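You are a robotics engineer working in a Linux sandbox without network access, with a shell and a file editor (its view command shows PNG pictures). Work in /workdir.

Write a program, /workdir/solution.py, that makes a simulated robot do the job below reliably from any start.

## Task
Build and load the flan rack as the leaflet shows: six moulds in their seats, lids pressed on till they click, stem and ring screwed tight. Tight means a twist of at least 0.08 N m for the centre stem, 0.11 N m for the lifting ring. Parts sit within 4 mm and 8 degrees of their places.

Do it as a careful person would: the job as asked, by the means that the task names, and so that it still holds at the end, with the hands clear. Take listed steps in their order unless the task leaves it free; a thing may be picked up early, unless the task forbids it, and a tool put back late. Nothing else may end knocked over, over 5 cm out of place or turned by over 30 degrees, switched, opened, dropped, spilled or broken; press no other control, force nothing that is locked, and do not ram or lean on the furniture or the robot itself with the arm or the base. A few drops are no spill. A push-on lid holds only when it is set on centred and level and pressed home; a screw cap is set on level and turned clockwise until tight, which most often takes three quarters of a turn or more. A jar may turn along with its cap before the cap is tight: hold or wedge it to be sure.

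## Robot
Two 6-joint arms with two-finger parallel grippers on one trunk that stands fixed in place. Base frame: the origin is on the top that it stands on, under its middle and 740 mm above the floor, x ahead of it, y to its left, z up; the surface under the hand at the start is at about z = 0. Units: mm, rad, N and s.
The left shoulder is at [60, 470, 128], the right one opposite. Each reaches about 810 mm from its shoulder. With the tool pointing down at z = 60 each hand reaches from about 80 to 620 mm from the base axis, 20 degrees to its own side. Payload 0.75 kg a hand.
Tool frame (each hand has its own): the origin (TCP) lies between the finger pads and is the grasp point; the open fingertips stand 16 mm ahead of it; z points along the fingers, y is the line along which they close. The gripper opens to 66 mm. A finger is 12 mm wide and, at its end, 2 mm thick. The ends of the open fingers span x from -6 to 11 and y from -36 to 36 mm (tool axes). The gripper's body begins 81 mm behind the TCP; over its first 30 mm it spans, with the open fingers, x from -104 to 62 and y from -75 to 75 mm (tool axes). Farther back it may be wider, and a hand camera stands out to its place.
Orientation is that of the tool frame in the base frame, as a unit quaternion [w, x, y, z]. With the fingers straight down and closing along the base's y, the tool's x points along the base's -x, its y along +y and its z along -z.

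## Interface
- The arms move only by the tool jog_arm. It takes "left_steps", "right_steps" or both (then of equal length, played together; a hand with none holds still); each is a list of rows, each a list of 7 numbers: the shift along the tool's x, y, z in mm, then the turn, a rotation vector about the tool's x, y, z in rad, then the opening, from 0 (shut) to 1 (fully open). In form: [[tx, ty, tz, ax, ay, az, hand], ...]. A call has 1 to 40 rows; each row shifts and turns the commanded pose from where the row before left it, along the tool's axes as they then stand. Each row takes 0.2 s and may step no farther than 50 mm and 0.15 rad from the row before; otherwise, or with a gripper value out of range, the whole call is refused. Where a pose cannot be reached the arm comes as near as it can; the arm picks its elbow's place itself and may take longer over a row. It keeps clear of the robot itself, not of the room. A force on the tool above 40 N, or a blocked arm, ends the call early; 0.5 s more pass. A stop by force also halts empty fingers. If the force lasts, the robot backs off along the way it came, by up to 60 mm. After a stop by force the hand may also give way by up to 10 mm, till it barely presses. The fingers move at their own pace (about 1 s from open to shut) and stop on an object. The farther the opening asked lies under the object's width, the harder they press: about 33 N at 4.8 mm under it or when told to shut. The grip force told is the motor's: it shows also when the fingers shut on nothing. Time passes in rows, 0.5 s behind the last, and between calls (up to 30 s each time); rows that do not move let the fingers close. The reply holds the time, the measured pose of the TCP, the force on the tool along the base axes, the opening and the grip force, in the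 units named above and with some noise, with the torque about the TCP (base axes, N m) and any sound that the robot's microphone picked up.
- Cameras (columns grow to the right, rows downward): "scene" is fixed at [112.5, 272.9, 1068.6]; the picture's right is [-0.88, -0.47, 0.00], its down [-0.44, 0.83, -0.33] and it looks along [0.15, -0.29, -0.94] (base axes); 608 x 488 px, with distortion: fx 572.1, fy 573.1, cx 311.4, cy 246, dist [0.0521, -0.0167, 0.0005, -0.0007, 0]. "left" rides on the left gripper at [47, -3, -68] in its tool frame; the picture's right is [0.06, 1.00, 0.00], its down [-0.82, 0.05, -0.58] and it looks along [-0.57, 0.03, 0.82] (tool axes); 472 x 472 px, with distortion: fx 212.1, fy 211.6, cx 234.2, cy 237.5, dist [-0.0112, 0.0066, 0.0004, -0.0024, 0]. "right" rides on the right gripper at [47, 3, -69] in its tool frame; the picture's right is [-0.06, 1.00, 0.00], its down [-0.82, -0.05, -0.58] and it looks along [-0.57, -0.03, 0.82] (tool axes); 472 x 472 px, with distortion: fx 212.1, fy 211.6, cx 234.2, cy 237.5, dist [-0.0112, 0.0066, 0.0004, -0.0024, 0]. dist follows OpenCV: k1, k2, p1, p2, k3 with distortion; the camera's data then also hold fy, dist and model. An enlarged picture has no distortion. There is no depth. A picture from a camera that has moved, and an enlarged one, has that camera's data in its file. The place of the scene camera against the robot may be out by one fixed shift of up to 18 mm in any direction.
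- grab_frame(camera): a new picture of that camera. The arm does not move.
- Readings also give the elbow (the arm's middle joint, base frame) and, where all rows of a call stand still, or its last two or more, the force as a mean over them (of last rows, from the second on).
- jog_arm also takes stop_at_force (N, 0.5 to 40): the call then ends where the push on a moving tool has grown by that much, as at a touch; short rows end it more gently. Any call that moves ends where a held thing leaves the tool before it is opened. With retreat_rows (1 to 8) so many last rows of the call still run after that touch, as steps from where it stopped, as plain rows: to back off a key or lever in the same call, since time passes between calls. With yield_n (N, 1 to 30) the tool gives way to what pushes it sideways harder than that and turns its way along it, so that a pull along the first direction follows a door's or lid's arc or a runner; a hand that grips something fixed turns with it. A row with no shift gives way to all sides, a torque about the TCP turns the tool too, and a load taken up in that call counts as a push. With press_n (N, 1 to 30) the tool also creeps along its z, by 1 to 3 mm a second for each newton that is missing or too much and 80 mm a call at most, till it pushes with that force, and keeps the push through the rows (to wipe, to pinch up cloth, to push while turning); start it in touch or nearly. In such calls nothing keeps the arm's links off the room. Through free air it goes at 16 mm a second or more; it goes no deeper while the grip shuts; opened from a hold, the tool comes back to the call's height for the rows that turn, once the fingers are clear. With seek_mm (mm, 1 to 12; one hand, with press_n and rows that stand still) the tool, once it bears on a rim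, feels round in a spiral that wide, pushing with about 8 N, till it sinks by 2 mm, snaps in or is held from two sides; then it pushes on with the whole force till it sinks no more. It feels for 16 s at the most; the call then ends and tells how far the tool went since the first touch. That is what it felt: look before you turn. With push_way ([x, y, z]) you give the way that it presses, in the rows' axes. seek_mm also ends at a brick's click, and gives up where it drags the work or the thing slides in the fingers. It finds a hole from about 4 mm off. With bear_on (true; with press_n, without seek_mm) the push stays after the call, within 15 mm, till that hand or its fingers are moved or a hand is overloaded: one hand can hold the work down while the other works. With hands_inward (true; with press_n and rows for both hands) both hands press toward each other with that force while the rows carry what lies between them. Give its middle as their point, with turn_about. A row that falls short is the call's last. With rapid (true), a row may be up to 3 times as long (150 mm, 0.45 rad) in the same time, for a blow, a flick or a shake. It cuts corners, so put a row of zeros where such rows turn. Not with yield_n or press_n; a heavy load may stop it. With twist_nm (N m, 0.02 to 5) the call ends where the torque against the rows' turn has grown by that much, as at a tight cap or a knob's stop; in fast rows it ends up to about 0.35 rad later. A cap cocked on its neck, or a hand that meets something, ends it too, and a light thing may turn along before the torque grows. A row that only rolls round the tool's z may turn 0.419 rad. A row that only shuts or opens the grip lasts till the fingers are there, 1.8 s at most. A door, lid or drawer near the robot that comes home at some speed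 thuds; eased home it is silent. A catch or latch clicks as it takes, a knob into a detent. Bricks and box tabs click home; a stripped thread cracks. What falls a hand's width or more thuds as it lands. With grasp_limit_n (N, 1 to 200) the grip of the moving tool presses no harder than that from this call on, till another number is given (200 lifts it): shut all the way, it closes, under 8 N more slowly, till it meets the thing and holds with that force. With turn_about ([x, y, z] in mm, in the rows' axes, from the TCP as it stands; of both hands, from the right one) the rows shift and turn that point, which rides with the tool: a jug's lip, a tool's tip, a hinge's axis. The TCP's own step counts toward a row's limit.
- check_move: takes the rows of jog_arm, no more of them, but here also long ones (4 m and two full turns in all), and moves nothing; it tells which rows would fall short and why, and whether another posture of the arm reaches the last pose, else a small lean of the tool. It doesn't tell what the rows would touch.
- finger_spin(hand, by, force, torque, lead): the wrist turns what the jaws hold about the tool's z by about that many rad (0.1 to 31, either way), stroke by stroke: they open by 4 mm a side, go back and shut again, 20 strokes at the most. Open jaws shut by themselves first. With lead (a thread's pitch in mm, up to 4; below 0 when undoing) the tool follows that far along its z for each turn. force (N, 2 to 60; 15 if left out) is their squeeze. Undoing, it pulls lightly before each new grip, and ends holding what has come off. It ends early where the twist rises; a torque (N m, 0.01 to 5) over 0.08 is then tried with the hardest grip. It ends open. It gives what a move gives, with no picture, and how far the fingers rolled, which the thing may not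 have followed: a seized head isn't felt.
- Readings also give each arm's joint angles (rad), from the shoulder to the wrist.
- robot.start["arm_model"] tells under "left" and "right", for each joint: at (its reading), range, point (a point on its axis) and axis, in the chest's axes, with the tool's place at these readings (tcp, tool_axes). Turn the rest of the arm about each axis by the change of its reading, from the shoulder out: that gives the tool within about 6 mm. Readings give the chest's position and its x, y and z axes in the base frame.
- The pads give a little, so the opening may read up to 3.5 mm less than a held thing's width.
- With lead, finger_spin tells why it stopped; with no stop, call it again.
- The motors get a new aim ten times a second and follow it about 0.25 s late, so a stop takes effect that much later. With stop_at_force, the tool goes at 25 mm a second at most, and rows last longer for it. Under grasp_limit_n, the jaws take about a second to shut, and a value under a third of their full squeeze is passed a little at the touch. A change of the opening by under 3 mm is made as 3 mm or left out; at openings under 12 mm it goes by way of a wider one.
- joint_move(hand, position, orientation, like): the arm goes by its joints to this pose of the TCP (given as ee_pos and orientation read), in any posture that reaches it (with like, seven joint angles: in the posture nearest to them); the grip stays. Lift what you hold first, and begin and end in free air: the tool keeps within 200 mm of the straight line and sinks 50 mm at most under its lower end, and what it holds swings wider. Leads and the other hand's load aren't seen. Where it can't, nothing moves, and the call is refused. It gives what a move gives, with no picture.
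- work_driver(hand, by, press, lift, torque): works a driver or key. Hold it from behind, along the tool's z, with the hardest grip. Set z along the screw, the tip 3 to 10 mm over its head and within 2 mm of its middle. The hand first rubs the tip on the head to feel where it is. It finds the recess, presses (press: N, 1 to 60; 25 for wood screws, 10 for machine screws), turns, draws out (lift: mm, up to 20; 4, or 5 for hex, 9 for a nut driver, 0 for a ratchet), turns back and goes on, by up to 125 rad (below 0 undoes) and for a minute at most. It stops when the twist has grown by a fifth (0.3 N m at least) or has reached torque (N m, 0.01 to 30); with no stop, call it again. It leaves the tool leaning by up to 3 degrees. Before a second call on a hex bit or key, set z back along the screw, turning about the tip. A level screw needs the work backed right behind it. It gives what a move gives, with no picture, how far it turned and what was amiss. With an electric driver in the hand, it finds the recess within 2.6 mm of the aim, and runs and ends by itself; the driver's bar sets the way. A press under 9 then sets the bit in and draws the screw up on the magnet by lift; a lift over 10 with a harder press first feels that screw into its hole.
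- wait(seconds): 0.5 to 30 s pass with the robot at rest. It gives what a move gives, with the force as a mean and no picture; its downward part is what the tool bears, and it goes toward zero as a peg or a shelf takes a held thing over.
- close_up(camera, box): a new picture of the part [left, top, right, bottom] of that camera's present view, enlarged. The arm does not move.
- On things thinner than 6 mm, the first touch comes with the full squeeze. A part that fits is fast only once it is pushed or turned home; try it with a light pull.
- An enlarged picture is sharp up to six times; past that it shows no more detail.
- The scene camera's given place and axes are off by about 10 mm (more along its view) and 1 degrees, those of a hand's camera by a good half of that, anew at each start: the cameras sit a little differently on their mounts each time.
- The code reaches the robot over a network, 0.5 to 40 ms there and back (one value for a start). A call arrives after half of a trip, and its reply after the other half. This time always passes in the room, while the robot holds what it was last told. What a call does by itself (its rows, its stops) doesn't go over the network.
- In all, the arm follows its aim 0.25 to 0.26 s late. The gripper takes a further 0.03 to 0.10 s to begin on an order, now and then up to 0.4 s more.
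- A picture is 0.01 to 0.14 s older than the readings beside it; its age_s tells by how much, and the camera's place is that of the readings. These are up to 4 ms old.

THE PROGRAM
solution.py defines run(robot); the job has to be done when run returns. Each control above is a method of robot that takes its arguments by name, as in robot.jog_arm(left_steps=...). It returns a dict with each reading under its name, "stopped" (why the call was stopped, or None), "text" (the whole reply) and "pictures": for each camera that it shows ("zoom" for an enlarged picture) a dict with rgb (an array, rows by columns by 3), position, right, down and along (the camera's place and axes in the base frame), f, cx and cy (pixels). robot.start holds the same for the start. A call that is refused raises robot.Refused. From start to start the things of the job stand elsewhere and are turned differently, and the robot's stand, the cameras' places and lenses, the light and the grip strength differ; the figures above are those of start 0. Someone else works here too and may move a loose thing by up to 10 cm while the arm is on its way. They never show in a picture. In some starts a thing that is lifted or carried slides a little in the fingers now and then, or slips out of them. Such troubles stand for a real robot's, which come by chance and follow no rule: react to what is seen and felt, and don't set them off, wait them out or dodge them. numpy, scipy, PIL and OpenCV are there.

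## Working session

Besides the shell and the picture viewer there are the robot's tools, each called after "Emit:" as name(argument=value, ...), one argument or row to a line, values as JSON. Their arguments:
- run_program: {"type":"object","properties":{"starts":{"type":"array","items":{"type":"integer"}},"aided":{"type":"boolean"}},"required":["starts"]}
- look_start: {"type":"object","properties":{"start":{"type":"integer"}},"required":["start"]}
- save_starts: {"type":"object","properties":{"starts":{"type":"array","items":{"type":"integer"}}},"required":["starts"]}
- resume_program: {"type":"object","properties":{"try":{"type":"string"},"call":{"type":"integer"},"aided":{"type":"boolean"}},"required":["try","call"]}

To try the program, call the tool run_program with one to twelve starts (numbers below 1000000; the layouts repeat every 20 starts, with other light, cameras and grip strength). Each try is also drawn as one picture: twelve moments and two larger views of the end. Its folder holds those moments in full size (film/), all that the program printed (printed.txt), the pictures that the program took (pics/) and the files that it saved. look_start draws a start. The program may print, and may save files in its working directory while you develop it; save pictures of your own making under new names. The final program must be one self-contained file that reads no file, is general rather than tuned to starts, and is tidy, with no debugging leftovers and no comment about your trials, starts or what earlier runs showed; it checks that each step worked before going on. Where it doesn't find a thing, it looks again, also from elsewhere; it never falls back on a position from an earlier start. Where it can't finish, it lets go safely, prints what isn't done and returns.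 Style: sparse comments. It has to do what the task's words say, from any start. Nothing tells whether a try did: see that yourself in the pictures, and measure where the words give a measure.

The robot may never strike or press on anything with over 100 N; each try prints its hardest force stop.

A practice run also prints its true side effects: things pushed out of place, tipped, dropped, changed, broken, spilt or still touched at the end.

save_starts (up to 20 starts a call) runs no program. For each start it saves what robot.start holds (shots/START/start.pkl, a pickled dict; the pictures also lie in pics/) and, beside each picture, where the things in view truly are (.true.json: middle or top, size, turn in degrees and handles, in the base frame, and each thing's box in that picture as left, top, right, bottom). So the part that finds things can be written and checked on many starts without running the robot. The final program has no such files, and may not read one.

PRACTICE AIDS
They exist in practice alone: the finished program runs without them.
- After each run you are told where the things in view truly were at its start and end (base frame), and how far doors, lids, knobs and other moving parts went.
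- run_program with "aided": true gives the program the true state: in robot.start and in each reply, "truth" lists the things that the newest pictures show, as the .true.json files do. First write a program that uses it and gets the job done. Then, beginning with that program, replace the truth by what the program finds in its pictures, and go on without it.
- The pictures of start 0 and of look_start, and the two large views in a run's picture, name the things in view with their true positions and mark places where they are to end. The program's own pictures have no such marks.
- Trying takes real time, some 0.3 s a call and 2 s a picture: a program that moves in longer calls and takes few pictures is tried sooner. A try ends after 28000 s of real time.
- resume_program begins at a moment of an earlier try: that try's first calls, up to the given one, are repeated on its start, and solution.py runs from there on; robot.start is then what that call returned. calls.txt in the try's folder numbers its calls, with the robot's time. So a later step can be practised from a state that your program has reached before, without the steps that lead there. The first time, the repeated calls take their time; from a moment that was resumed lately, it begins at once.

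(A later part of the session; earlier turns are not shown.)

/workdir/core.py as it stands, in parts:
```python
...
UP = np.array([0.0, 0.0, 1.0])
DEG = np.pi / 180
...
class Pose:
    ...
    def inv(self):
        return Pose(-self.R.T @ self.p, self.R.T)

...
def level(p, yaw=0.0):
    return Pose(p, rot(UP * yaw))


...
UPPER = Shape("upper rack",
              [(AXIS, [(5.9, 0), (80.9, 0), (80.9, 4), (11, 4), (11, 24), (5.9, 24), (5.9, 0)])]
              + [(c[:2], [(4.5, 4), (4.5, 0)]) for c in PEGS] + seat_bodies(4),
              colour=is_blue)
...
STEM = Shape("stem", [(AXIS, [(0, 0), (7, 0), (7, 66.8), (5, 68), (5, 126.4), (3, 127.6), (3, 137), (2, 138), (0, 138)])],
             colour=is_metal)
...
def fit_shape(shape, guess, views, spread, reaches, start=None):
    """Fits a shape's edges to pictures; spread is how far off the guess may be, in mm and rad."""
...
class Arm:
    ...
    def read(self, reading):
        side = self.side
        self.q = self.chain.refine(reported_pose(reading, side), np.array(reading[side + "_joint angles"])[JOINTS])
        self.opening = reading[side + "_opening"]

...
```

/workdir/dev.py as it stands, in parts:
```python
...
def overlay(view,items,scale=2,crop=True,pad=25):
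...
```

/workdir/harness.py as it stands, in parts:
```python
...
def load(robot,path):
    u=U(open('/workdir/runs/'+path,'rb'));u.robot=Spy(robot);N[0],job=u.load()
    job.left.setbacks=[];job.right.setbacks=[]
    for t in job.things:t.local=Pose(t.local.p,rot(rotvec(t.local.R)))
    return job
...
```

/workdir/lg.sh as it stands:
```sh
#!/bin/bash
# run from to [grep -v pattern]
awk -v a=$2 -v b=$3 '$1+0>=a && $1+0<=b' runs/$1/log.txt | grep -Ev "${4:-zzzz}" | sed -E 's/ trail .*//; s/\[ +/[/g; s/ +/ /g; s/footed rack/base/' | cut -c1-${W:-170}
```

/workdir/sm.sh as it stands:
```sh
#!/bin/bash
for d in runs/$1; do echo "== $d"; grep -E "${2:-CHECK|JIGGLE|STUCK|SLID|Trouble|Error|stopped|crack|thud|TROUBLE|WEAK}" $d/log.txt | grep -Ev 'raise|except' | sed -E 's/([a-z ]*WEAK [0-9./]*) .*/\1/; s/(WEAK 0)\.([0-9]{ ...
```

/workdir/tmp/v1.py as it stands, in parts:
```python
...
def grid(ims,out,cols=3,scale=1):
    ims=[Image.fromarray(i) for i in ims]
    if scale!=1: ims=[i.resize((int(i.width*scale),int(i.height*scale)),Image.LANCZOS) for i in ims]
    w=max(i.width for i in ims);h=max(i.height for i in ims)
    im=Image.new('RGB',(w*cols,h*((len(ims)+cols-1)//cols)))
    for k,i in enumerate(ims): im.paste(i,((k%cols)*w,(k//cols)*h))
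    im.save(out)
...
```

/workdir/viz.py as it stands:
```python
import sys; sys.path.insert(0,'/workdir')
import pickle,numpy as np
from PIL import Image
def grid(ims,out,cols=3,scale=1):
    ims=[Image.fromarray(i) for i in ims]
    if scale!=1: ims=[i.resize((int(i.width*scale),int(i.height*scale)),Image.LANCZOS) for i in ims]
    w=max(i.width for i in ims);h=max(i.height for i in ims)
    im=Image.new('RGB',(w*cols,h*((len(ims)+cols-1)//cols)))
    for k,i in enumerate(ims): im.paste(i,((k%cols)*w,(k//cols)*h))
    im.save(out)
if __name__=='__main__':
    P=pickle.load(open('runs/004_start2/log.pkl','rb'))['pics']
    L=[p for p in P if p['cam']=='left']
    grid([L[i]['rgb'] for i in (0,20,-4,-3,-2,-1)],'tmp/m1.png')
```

View /workdir/tmp/m1.png

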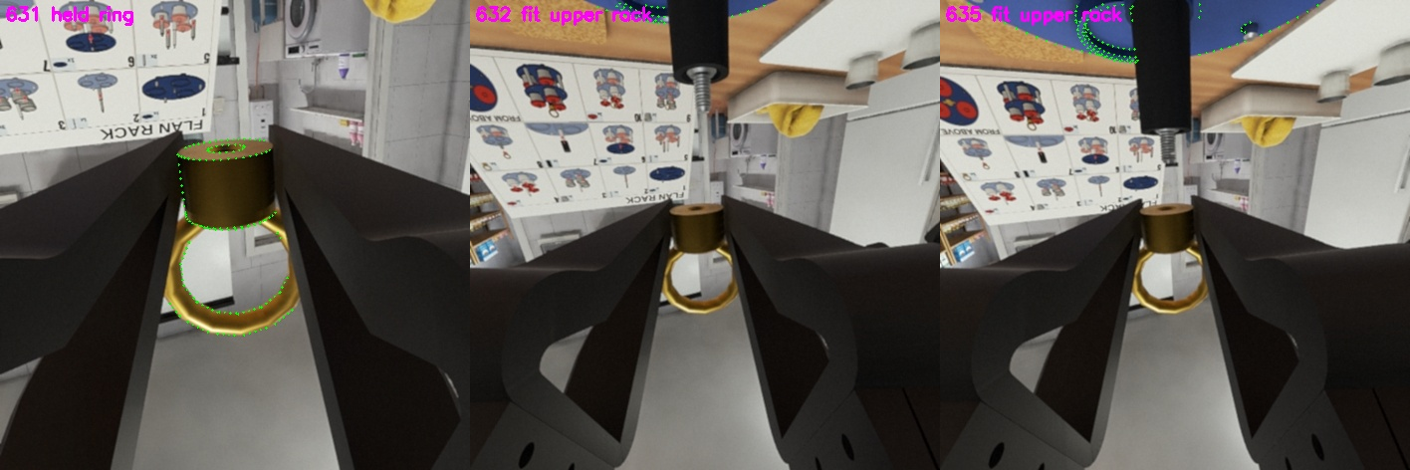

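```bash
cd /workdir; cat > tmp/tip.py <<'E'
from dev import *
import re,core
SH={k:v for k,v in vars(core).items() if isinstance(v,Shape)}
class U(pickle.Unpickler):
    def persistent_load(s,k): return None if k=='robot' else SH[k]
def lv(f):
    sh,pose,v=U(open(f,'rb')).load()
    if v.rgb.ndim!=3: v.rgb=cv2.imdecode(v.rgb.ravel(),1)
    v.rgb=np.ascontiguousarray(v.rgb,np.uint8)
    return sh,pose,v
ims=[]
for d in sorted(glob.glob('runs/02[67]*')+glob.glob('runs/030*')):
    L=[l for l in open(d+'/log.txt')];cur=None;out=[];k=0
    for l in L:
        w=l.split()
        if len(w)<3: continue
        if w[1]=='held':cur=w[2];ax=re.search(r'axis \[ *([-0-9.]+)',l).group(1)
        if cur!='ring': continue
        if w[1]=='refit' and w[2]=='upper' and k<4:
            m=re.search(r'\[(.*?)\] t[0-9.]+ y(-?[0-9]+)',l);p=np.array(m.group(1).split(),float);yaw=float(m.group(2))*DEG
            try: sh,_,v=lv(f'{d}/vw/{int(w[0]):04d}_fit_upper.pkl')
            except FileNotFoundError: continue
            up=level(p,yaw);g=up+(-84+20)*UP
            v.blockers=[b for b in v.blockers if b[0] is not STEM]+[(UPPER,up)]
            f=fit_shape(STEM,g,[v],[1.5,1.5,.7,.002,.002,.01],(8,5,3,2));k+=1
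            out.append(f'{up.inv(f.pose(UP*135))[:2].round(1)}{f.score:.2f}/{f.count}')
            if k==2 and len(ims)<12: ims.append(cv2.resize(overlay(v,[(STEM,f.pose)],4,True,12),(230,300)))
        if w[1]=='offset': off=re.search(r'\[.*?\]',l).group(0)
        if w[1]=='seated': out.append('OK'+off+ax);break
    if out: print(d[5:],*out)
grid(ims,'tmp/m1.png',6)
E
python3 -m tmp.tip
```

```text
026_start1 [ 0.9 -0.1]0.32/32 [-1.1  0.4]0.21/34 [ 0.2 -0.1]0.26/35 [ 0.1 -0.1]0.20/35 OK[ 0.1 -1.1 11.8]-56.7
026_start13 [ 0.6 -0.1]0.41/41 [ 0.6 -1.8]0.39/39 [ 0.3 -1.8]0.35/39 [ 0.8 -0.5]0.30/40 OK[-1.4  0.5 11.8]-49.8
026_start18 [-0.2  0. ]0.36/39 [0.2 0.2]0.36/41 [-0.1 -0.2]0.36/35 [1.  0.4]0.39/35 OK[-2.3  0.5 12.9]-53.1
026_start5 [0.6 0.1]0.32/41 [-0.8  0.3]0.43/39 [-0.2 -0.3]0.45/40 [-1.1  0.3]0.46/38
026_start7 [-0.1  0.5]0.27/48 [0.  0.2]0.35/35 [0. 0.]0.00/0 OK[ 0.7  0.2 12.3]56.6
027_start112 [1.6 2.2]0.62/48 [1.6 2.1]0.65/46 [1.2 0.7]0.40/49 [1.6 2.1]0.62/46
027_start114 [ 0.1 -1. ]0.32/40 [-0.5  0. ]0.44/33 [0. 0.]0.00/0 OK[ 0.1  0.2 11.7]-52.1
027_start2 [-0.5 -1.8]0.36/40 [-0.3 -0.5]0.34/40 [0. 0.]0.00/0 OK[-0.2 -0.1 12.2]-52.4
027_start3 [-1.   0.9]0.30/42 [ 0.8 -0.1]0.32/34 [0. 0.]0.00/0 OK[-0.7  0.3 11.7]-54.1
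027_start4 [-0.2 -0.2]0.45/33 [-1.1 -1.9]0.40/31 [ 0.4 -0.4]0.43/33 [0.3 0.2]0.38/31 OK[-1.9 -0.9 12.0]-55.7
027_start6 [ 0.7 -0.2]0.34/46 [ 0.7 -0.5]0.34/46 [0. 0.]0.00/0 OK[-0.4  0.5 10.7]56.6
027_start8 [ 0.4 -0.8]0.36/40 [ 0.4 -1.1]0.33/40 [0. 0.]0.00/0 OK[-0.0 -0.1 11.1]-52.5
030_start121 [-0.7  0.4]0.34/49 [-0.1  0.6]0.32/49 [0. 0.]0.00/0 OK[ 0.6  0.2 11.5]56.7
030_start133 [-0.8  0.9]0.58/48 [1.1 0. ]0.50/19 [0. 0.]0.00/0 OK[-0.4 -0.2 13.1]51.9
030_start201 [-1.3  0.5]0.38/45 [-0.5 -0.2]0.40/21 [0. 0.]0.00/0 OK[-0.2 -0.1 11.2]52.9
030_start204 [-1.7 -0.6]0.60/47 [-1.6 -0.4]0.65/46 [-2.2 -0.7]0.63/48 [-2.6 -0.7]0.65/45 OK[-1.3  0.8 11.9]56.6
030_start209 [ 0.2 -0.4]0.28/48 [ 0.3 -0.4]0.35/43 [0. 0.]0.00/0 OK[ 0.3 -0.5 12.3]56.6
030_start212 [-0.7 -0.4]0.24/42 [-0.1  0.3]0.41/35 [0. 0.]0.00/0 OK[-0.5  0.3 12.0]-50.8
030_start216 [ 0.  -0.1]0.24/39 [-1.   0.4]0.48/51 [ 0.6 -1.3]0.28/40 [-2.   0.3]0.59/46 OK[-2.3 -0.7 12.0]-55.3
030_start219 [ 0.8 -0.8]0.28/40 [-0.1 -0.6]0.42/39 [0. 0.]0.00/0 OK[-0.3 -0.6 13.7]-52.2
```

View /workdir/tmp/m1.png

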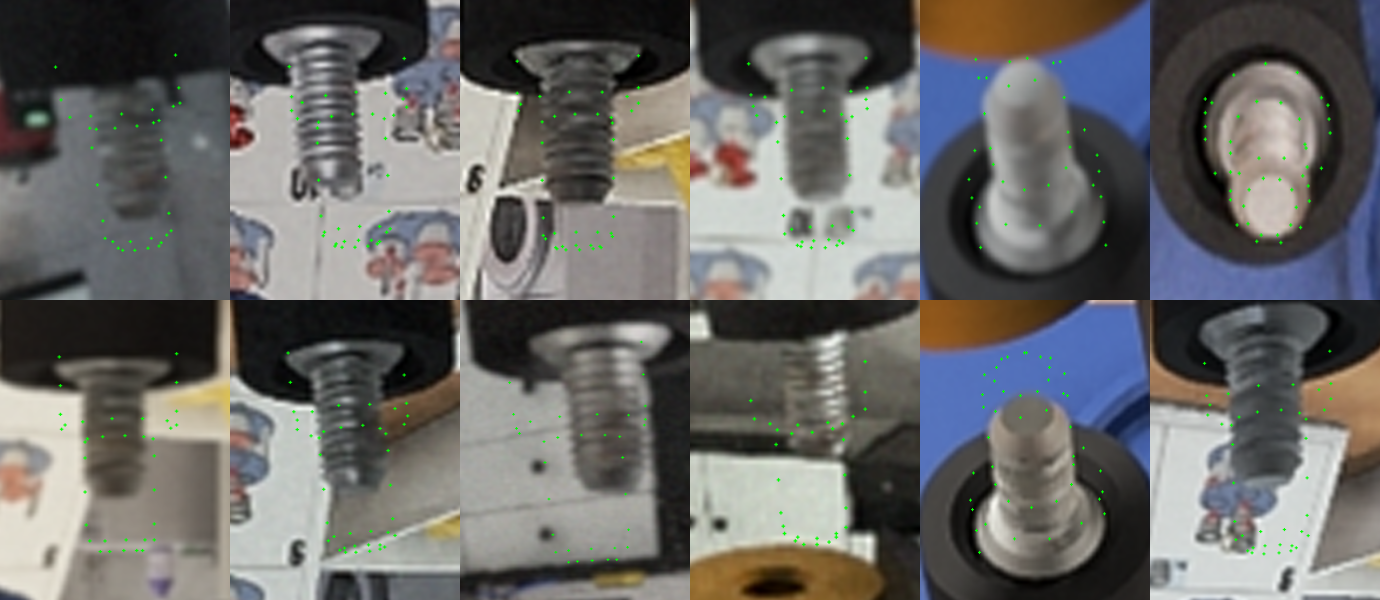

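```bash
cd /workdir; sed -i 's/(-84+20)/(-84+16)/; s/\[1.5,1.5,.7,/[1.5,1.5,1.,/; s/\[:2\].round(1)}/.round(1)-[0,0,67]}/' tmp/tip.py; sed -i 's/^import re,core/import re,core;np.set_printoptions(precision=1)/' tmp/tip.py; python3 -m tmp.tip | sed -E 's/ +/ /g; s/\[0. 0. 0.\]0.00\/0//; s/\[ /[/g'
```

```text
026_start1 [-1.6 0.4 0.5]0.59/30 [-1.5 0.3 0.8]0.32/29 [0.1 -0.4 0.9]0.33/29 [-2. 0.3 1.2]0.32/31 OK[0.1 -1.1 11.8]-56.7
026_start13 [0.2 -0.1 -1.2]0.58/32 [0.3 0.2 -1.3]0.61/31 [0.2 -0. -1.4]0.62/31 [0.7 -0.2 -1.1]0.52/31 OK[-1.4 0.5 11.8]-49.8
026_start18 [-0.9 0.5 -0.5]0.55/37 [0.2 0.2 -0.3]0.55/37 [0.1 -0.2 -0.4]0.54/37 [0. -0. -0.3]0.60/37 OK[-2.3 0.5 12.9]-53.1
026_start5 [-0.3 0.4 -1.1]0.56/34 [-0.5 0.2 -0.8]0.50/33 [-0.5 0.3 -0.7]0.51/32 [-0.4 0.3 -0.8]0.48/32
026_start7 [-0. 0. 0.3]0.57/44 [0.1 0. 0.5]0.47/45  OK[0.7 0.2 12.3]56.6
027_start112 [1.1 0.8 -0.2]0.62/46 [1.2 0.7 -0.1]0.64/47 [1.1 0.7 -0.1]0.63/45 [1.2 0.7 -0.1]0.63/44
027_start114 [-0.2 -0.6 -0.1]0.52/36 [0.4 -0.3 -0.3]0.47/32  OK[0.1 0.2 11.7]-52.1
027_start2 [0.8 -0.1 -0.7]0.62/35 [0.7 0.1 -0.6]0.53/36  OK[-0.2 -0.1 12.2]-52.4
027_start3 [-1.1 -0.7 -1.1]0.56/33 [-1.4 -0.1 -0.2]0.53/30 [0.1 -0.1 -0.2]0.20/13 OK[-0.7 0.3 11.7]-54.1
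027_start4 [-0.1 0.3 -0.7]0.46/22 [0.1 0.8 -1.1]0.44/15 [-0.9 -0.5 1.1]0.37/30 [0.2 0.2 -0.8]0.34/24 OK[-1.9 -0.9 12.0]-55.7
027_start6 [0.7 -0.3 -0.3]0.72/38 [0.7 -0.5 -0.4]0.62/40  OK[-0.4 0.5 10.7]56.6
027_start8 [0.3 -1. 0.8]0.39/39 [0.9 -0.6 -1.2]0.59/31 [0.2 -0. -0.3]0.00/0 OK[-0.0 -0.1 11.1]-52.5
030_start121 [0.1 0.7 0.1]0.70/45 [0.2 0.7 -0.1]0.62/46  OK[0.6 0.2 11.5]56.7
030_start133 [0.5 0.4 0. ]0.60/50 [0.4 0.4 -0.1]0.63/21  OK[-0.4 -0.2 13.1]51.9
030_start201 [-1.1 0.4 -0.3]0.54/37 [-1.2 0.4 -0.1]0.45/22  OK[-0.2 -0.1 11.2]52.9
030_start204 [-0.1 -0.2 0.1]0.61/47 [0. 0.1 0.1]0.66/47 [-0.7 -0.3 0. ]0.66/48 [-1. -0.4 -0.1]0.67/45 OK[-1.3 0.8 11.9]56.6
030_start209 [0.3 -0.9 0.1]0.61/45 [0.4 -0.9 -0.1]0.64/45  OK[0.3 -0.5 12.3]56.6
030_start212 [0.7 0.9 -0.6]0.60/38 [0.1 0.4 -0.7]0.60/36 [0.3 0.2 -0.7]0.35/14 OK[-0.5 0.3 12.0]-50.8
030_start216 [0. -0.1 -0.4]0.30/38 [-0.3 0.6 0. ]0.50/45 [1.1 -0.4 -0.4]0.44/35 [-0.5 0.6 0. ]0.58/46 OK[-2.3 -0.7 12.0]-55.3
030_start219 [-0.5 0.4 -0.9]0.67/33 [-0.1 -0.3 -1. ]0.61/32 [-0.4 0.1 -0.6]0.00/0 OK[-0.3 -0.6 13.7]-52.2
```

View /workdir/tmp/m1.png

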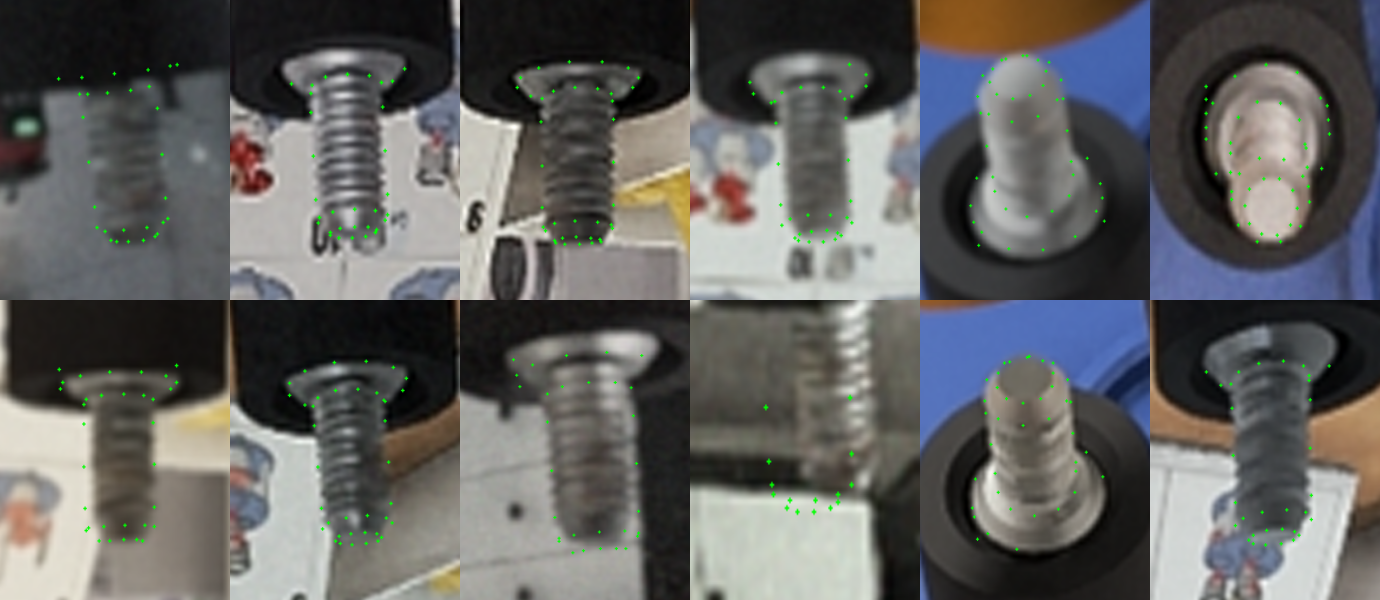

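```bash
cd /workdir; for s in 123 125 127 130; do ./sm.sh 030_start$s 'TROUBLE|INJECT|PLAN' | cut -c1-700; done; n=$(grep "INJECT " runs/030_start127/log.txt | tail -1 | awk '{print $1}'); W=150 ./lg.sh 030_start127 $n $((n+110)) "stands|travel|lift|jog_arm|lower" | head -60
```

```text
== runs/030_start123
 0 PLAN {'mould': 6, 'pillar': 1, 'sleeve': 1}; 256 TROUBLE Trouble('the left arm was stopped: stopped in row 6 (left hand): the held thing left the tool; the commande; 412 INJECT [292.2, 239.6, 114.1] tilt -0.3; 412 TROUBLE Trouble('the left arm was stopped: INJECTED: the held thing left the tool'); 489 TROUBLE Trouble('not to be found: pillar'); 562 TROUBLE Trouble('not to be found: pillar'); 637 TROUBLE Trouble('not to be found: pillar'); 714 TROUBLE Trouble('not to be found: pillar'); 793 TROUBLE Trouble('not to be found: pillar'); 866 TROUBLE Trouble('not to be found: pillar');
== runs/030_start125
 0 PLAN {'mould': 2, 'pillar': 2, 'sleeve': 1}; 254 INJECT [326.0, 356.3, 96.8] tilt -1.0; 254 TROUBLE Trouble('the left arm was stopped: INJECTED: the held thing left the tool'); 311 TROUBLE Trouble('not to be found: mould'); 368 TROUBLE Trouble('not to be found: mould'); 423 TROUBLE Trouble('not to be found: mould'); 480 TROUBLE Trouble('not to be found: mould'); 535 TROUBLE Trouble('not to be found: mould'); 588 TROUBLE Trouble('not to be found: mould');
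== runs/030_start127
 0 PLAN {'stem': 1, 'mould': 3, 'sleeve': 1}; 143 INJECT [485.0, -225.4, 109.3] tilt -0.2; 143 TROUBLE Trouble('the right arm was stopped: INJECTED: the held thing left the tool'); 206 TROUBLE Trouble('the stem is not where it was'); 263 TROUBLE Trouble('not to be found: stem'); 319 TROUBLE Trouble('not to be found: stem'); 373 TROUBLE Trouble('not to be found: stem'); 429 TROUBLE Trouble('not to be found: stem'); 481 TROUBLE Trouble('not to be found: stem');
== runs/030_start130
 0 PLAN {'stem': 1, 'mould': 5, 'pillar': 1, 'ring': 1, 'lid': 6}; 149 INJECT [434.7, -162.2, 113.4] tilt -0.2; 149 TROUBLE Trouble('the right arm was stopped: INJECTED: the held thing left the tool'); 199 TROUBLE Trouble('the fingers missed the stem'); 206 TROUBLE Trouble('the stem is not where it was'); 263 TROUBLE Trouble('not to be found: stem'); 314 TROUBLE Trouble('not to be found: stem'); 367 TROUBLE Trouble('not to be found: stem'); 422 TROUBLE Trouble('not to be found: stem');
 143 INJECT [485.0, -225.4, 109.3] tilt -0.25
 143 TROUBLE Trouble('the right arm was stopped: INJECTED: the held thing left the tool')
 148 refit base 0.63/819 [215.8 -0.7 1.5] t0.1 y180 moved [-0.1 0.4 1.0] [0.1 -0.0 -0.2]
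 164 find stem [525.8 -213.5 7.9] 88 0.37 271
 166 refit stem 0.52/134 [526.0 -212.2 6.1] t86.1 y-91 moved [0.2 1.3 -1.8] [-0.1 2.3 1.3]
 168 refit stem WEAK 0.19/168 [525.7 -216.1 1.4] t82.2 y-93 moved [-0.3 -3.9 -4.7] [-1.5 4.0 -3.3]
 183 find stem [535.2 -234.8 20.8] 92 0.34 563
 185 refit stem 0.47/144 [534.8 -229.8 34.2] t97.8 y-94 moved [-0.4 5.0 13.5] [-3.7 -4.9 2.4]
 187 refit stem 0.46/163 [534.6 -230.2 36.4] t99.1 y-94 moved [-0.1 -0.4 2.2] [0.1 -1.3 -0.3]
 187 survey right 
 189 refit stem 0.45/131 [532.3 -231.6 35.9] t98.6 y-95 moved [-2.3 -1.4 -0.5] [0.2 0.5 -0.2]
 191 refit stem 0.44/131 [531.5 -231.4 36.0] t98.9 y-95 moved [-0.8 0.2 0.2] [-0.0 -0.2 -0.0]
 195 held stem SLID 0.58/118 pad [-0.5 -0.3 9.1] axis [-56.7 0.4] moved [-4.4 -0.7 0.5] [2.8 -0.2 0.0] open 12.6
 199 sink 8.0 7.9 6.0 0
 200 sink 7.9 7.9 2.5 3
 201 sink 7.9 7.8 2.5 6
 206 refit stem WEAK 0.11/166 [497.0 -217.6 14.4] t0.9 y-180 moved [4.1 -0.6 0.0] [-0.3 0.2 -0.0]
 206 TROUBLE Trouble('the stem is not where it was')
 211 refit base 0.63/825 [215.9 -0.6 1.4] t0.0 y180 moved [0.1 0.1 0.9] [0.0 -0.0 0.0]
 227 find stem [11.8 47.2 7.6] 1 0.16 22
 229 refit stem WEAK 0.09/165 [15.8 44.1 3.2] t0.9 y0 moved [4.0 -3.1 -4.4] [0.1 1.2 0.1]
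 244 find stem [563.7 76.5 15.9] 89 0.17 297
```

```bash
cd /workdir; W=150 ./lg.sh 030_start130 149 210 "stands|lift|jog_arm" | grep -v "travel.* 215.0" | head -40;  W=110 ./lg.sh 030_start123 412 490 "stands|travel|lift|jog_arm|lower" | head -24;  W=110 ./lg.sh 030_start125 254 311 "stands|travel|lift|jog_arm|lower" | head -20
```

```text
 149 INJECT [434.7, -162.2, 113.4] tilt -0.25
 149 TROUBLE Trouble('the right arm was stopped: INJECTED: the held thing left the tool')
 153 travel right [204.1 -15.3 193.8] t172.0 y73 miss [-0.2 -5.6 2.0] room 30 t=226
 154 refit base 0.63/836 [203.6 0.9 0.3] t0.0 y60 moved [-0.5 -0.3 -0.2] [0.0 0.0 0.1]
 170 find stem [454.8 -155.1 16.0] 89 0.42 339
 171 travel right [362.6 -210.0 191.4] t164.0 y8 miss [-2.2 -5.2 3.4] room 30 t=271
 172 refit stem 0.51/162 [449.0 -152.1 24.2] t94.1 y-45 moved [-5.8 3.0 8.2] [3.0 -4.1 2.8]
 173 travel right [364.9 -192.6 180.0] t164.0 y-19 miss [-1.7 -4.6 2.8] room 30 t=273
 174 refit stem 0.67/156 [448.6 -152.7 25.7] t93.9 y-46 moved [-0.4 -0.6 1.4] [-0.1 0.2 -0.1]
 174 survey right 
 175 travel right [403.3 -194.5 76.7] t156.1 y43 miss [0.5 2.1 10.2] room 30 t=276
 176 refit stem 0.59/121 [448.3 -152.0 25.9] t93.1 y-46 moved [-0.3 0.7 0.2] [-0.6 0.6 -0.0]
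 177 lower right [403.1 -193.7 56.8] miss [0.1 -2.3 4.1] [0.2 -1.0 0.2]
 178 refit stem 0.64/133 [448.1 -152.2 26.4] t93.0 y-46 moved [-0.2 -0.2 0.5] [-0.0 0.0 -0.0]
 179 lower right [402.8 -193.9 33.4] miss [-1.4 -0.1 -0.2] [-0.0 0.2 0.1]
 182 held stem 0.62/124 pad [1.2 1.0 9.8] axis [54.1 -0.0] moved [0.2 1.0 -0.3] [-0.1 -0.6 0.0] open 12.7
 183 travel right [426.8 -178.4 104.0] t109.2 y-62 miss [-2.0 0.3 3.5] room -1 t=290
 184 lower right [426.8 -178.4 86.0] miss [-1.3 0.4 -1.3] [0.3 0.9 0.4]
 185 lower right [426.8 -178.4 71.0] miss [0.6 0.3 7.5] [1.0 -0.2 -0.2]
 186 sink 13.7 13.3 9.0 0
 187 sink 13.3 13.2 2.5 3
 188 sink 13.2 13.2 2.5 6
 192 travel right [427.0 -171.5 131.0] t178.2 y-120 miss [-1.5 -2.7 0.9] room 9 t=306
 193 refit stem WEAK 0.28/166 [424.2 -169.8 15.2] t4.5 y-151 moved [-0.8 -2.2 -0.9] [0.1 -4.3 -0.4]
 194 lower right [420.9 -173.9 109.0] miss [2.1 -0.1 -4.3] [0.0 -0.7 0.5]
 195 refit stem WEAK 0.32/163 [423.7 -169.0 14.3] t6.0 y-151 moved [-0.5 0.8 -0.8] [1.5 -0.9 0.2]
 196 lower right [419.3 -174.9 84.0] miss [1.4 0.7 3.2] [0.1 -0.2 -0.3]
 197 lower right [419.3 -174.9 84.0] miss [0.0 -0.3 1.1] [-0.1 -0.1 0.0]
 199 TROUBLE Trouble('the fingers missed the stem')
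 203 travel right [195.4 -13.4 193.5] t172.0 y43 miss [-0.6 -4.7 1.6] room 30 t=326
 204 refit base 0.62/837 [203.4 0.9 0.3] t0.1 y60 moved [-0.2 0.0 -0.2] [0.0 0.1 -0.0]
 205 travel right [416.4 -171.0 129.0] t174.0 y-52 miss [-2.6 -2.2 4.2] room 10 t=333
 206 refit stem WEAK 0.17/165 [427.9 -170.4 14.4] t6.0 y-151 moved [4.2 -1.4 0.0] [1.0 0.9 0.1]
 206 TROUBLE Trouble('the stem is not where it was')
 210 travel right [203.4 -15.6 193.5] t172.0 y73 miss [-1.6 -4.9 2.7] room 30 t=340
 412 INJECT [292.2, 239.6, 114.1] tilt -0.35
 412 TROUBLE Trouble('the left arm was stopped: INJECTED: the held thing left the tool')
 417 refit base 0.41/332 [215.1 -2.6 0.7] t0.0 y60 moved [0.2 -0.5 0.2] [-0.0 0.0 0.2]
 433 find pillar [173.1 -76.5 21.5] 91 0.18 45
 435 refit pillar WEAK 0.13/73 [179.7 -75.1 21.9] t90.6 y93 moved [6.7 1.3 0.4] [0.3 -0.6 -3.9]
 435 find pillar [162.4 69.4 31.4] 93 0.16 156
 437 refit pillar WEAK 0.15/149 [157.3 68.2 32.1] t92.9 y-15 moved [-5.1 -1.2 0.7] [0.3 0.5 -3.1]
 437 find pillar [234.8 -23.3 14.2] 0 0.16 73
 439 refit pillar 0.34/45 [232.5 -16.4 13.4] t0.3 y0 moved [-2.4 6.9 -0.8] [-0.4 -0.0 -0.0]
 441 refit pillar WEAK 0.05/105 [231.2 -13.2 13.8] t0.6 y-0 moved [-1.3 3.1 0.4] [-0.1 -0.3 -0.1]
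 456 find pillar [211.1 94.2 7.8] 89 0.28 251
 458 refit pillar WEAK 0.29/146 [211.0 94.7 9.0] t92.3 y-107 moved [-0.0 0.5 1.2] [-0.8 -2.7 1.1]
 458 find pillar [173.1 -76.5 21.5] 91 0.18 45
 460 refit pillar WEAK 0.12/78 [174.3 -77.0 21.7] t91.2 y95 moved [1.2 -0.5 0.3] [0.4 0.0 -2.5]
 460 find pillar [162.4 69.4 31.4] 93 0.16 156
 462 refit pillar WEAK 0.15/150 [160.1 72.9 35.9] t99.9 y-19 moved [-2.3 3.5 4.5] [7.6 0.5 -4.4]
 462 find pillar [234.8 -23.3 14.2] 0 0.16 73
 464 refit pillar WEAK 0.30/49 [234.9 -17.8 13.7] t0.2 y0 moved [0.1 5.5 -0.5] [-0.4 0.1 0.0]
 466 refit pillar WEAK 0.02/101 [235.3 -18.2 13.5] t0.2 y0 moved [0.4 -0.4 -0.1] [0.3 0.2 -0.0]
 481 find pillar [211.0 94.7 8.8] 90 0.27 560
 483 refit pillar WEAK 0.28/163 [210.5 95.1 9.8] t89.0 y-108 moved [-0.5 0.4 0.9] [0.3 0.9 -0.1]
 483 find pillar [564.9 -47.8 0.4] 0 0.21 53
 483 find pillar [210.8 10.4 19.4] 89 0.18 154
 485 refit pillar WEAK 0.14/81 [209.1 12.3 18.6] t87.9 y-75 moved [-1.7 1.9 -0.8] [-0.5 1.4 0.8]
 254 INJECT [326.0, 356.3, 96.8] tilt -1.0
 254 TROUBLE Trouble('the left arm was stopped: INJECTED: the held thing left the tool')
 259 refit base 0.57/661 [215.9 0.9 1.3] t0.1 y61 moved [0.4 0.1 0.8] [-0.1 0.0 0.0]
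 275 find mould [576.1 1.4 7.6] 3 0.27 61
 275 find mould [537.9 32.5 6.8] 2 0.2 54
 275 find mould [258.4 -50.7 41.1] 75 0.15 130
 277 refit mould WEAK 0.06/327 [257.6 -50.0 43.5] t82.3 y32 moved [-0.8 0.7 2.5] [5.5 4.7 6.0]
 292 find mould [576.1 1.4 7.6] 3 0.27 61
 292 find mould [402.8 304.5 20.5] 79 0.22 949
 294 refit mould WEAK 0.17/406 [409.8 301.7 21.3] t88.6 y-52 moved [7.0 -2.8 0.8] [4.0 -8.6 -2.3]
 294 find mould [537.9 32.5 6.8] 2 0.2 54
 294 find mould [258.4 -50.7 41.1] 75 0.15 130
 296 refit mould WEAK 0.06/326 [254.6 -53.0 41.6] t76.9 y31 moved [-3.8 -2.2 0.5] [0.4 2.6 5.3]
 311 find mould [558.2 30.5 0.5] 5 0.28 90
 311 TROUBLE Trouble('not to be found: mould')
```

```bash
cd /workdir; ls runs/030_start123/ov | grep -E "^04(58|83)"; python3 - <<'E'
import numpy as np,glob
from PIL import Image
from viz import grid
fs=[sorted(glob.glob('runs/030_start123/ov/0458*'))[0],sorted(glob.glob('runs/030_start123/ov/0483*'))[0],sorted(glob.glob('runs/030_start125/ov/0294*'))[0]]
grid([np.array(Image.open(f).convert('RGB').resize((470,470))) for f in fs],'tmp/m1.png',3)
E
```

```text
0458_fit_pillar.jpg
0483_fit_pillar.jpg
```

View /workdir/tmp/m1.png

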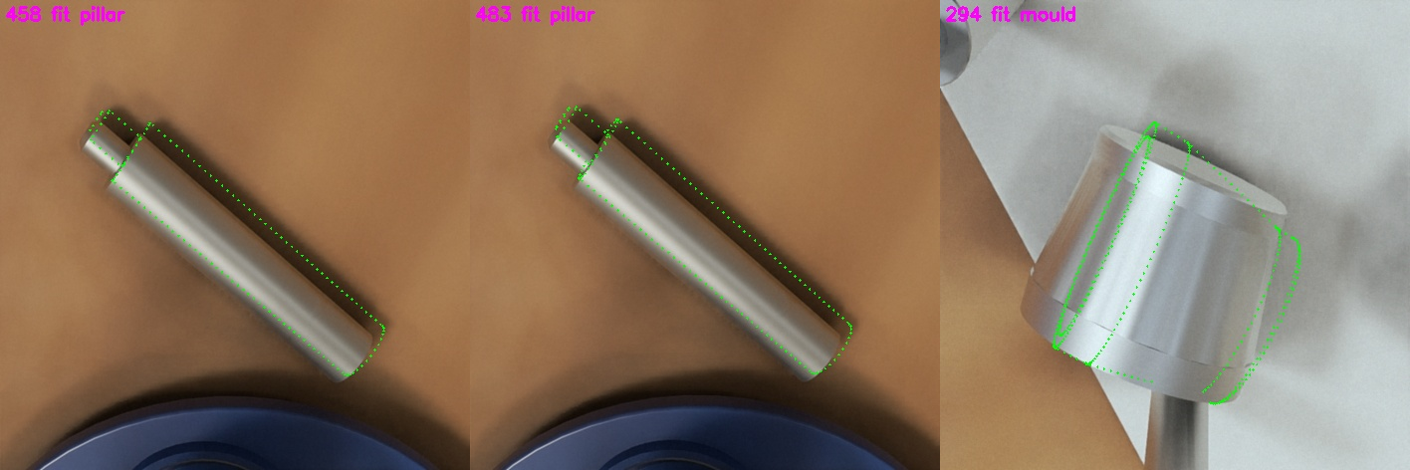

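```bash
cd /workdir; cat > tmp/slips.py <<'E'
import glob,re,collections
for d in sorted(glob.glob('runs/0[123]*')):
    try:L=open(d+'/log.txt').read().split('\n')
    except: continue
    cur=None;out=[];picks=0
    for i,l in enumerate(L):
        w=l.split()
        if len(w)<3: continue
        if w[1] in('refit','held'): cur=w[2]
        if w[1]=='held' and 'SLID' in l and norm if False else False: pass
        if 'left the tool' in l and 'jog_arm' in l and 'INJECT' not in l and 'INJECT' not in L[i+1]+L[i+2]+L[i+3]: out.append(f"{w[0]}:{cur}:r{re.search(r'in row ([0-9]+)',l).group(1)}")
    if out: print(d[5:],*out,end=' | ')
E
python3 tmp/slips.py; echo; grep -l "CHECKPOINT check2\|CHECKPOINT lids2" runs/*/log.txt | wc -l
```

```text
024_start18 518:upper:r12 551:upper:r6 | 026_start10 227:mould:r5 | 027_start114 237:mould:r5 | 027_start6 746:mould:r5 | 027_start9 231:mould:r6 | 030_start123 256:mould:r6 | 030_start201 591:ring:r6 792:mould:r8 | 030_start204 608:ring:r1 866:mould:r6 | 
18
```

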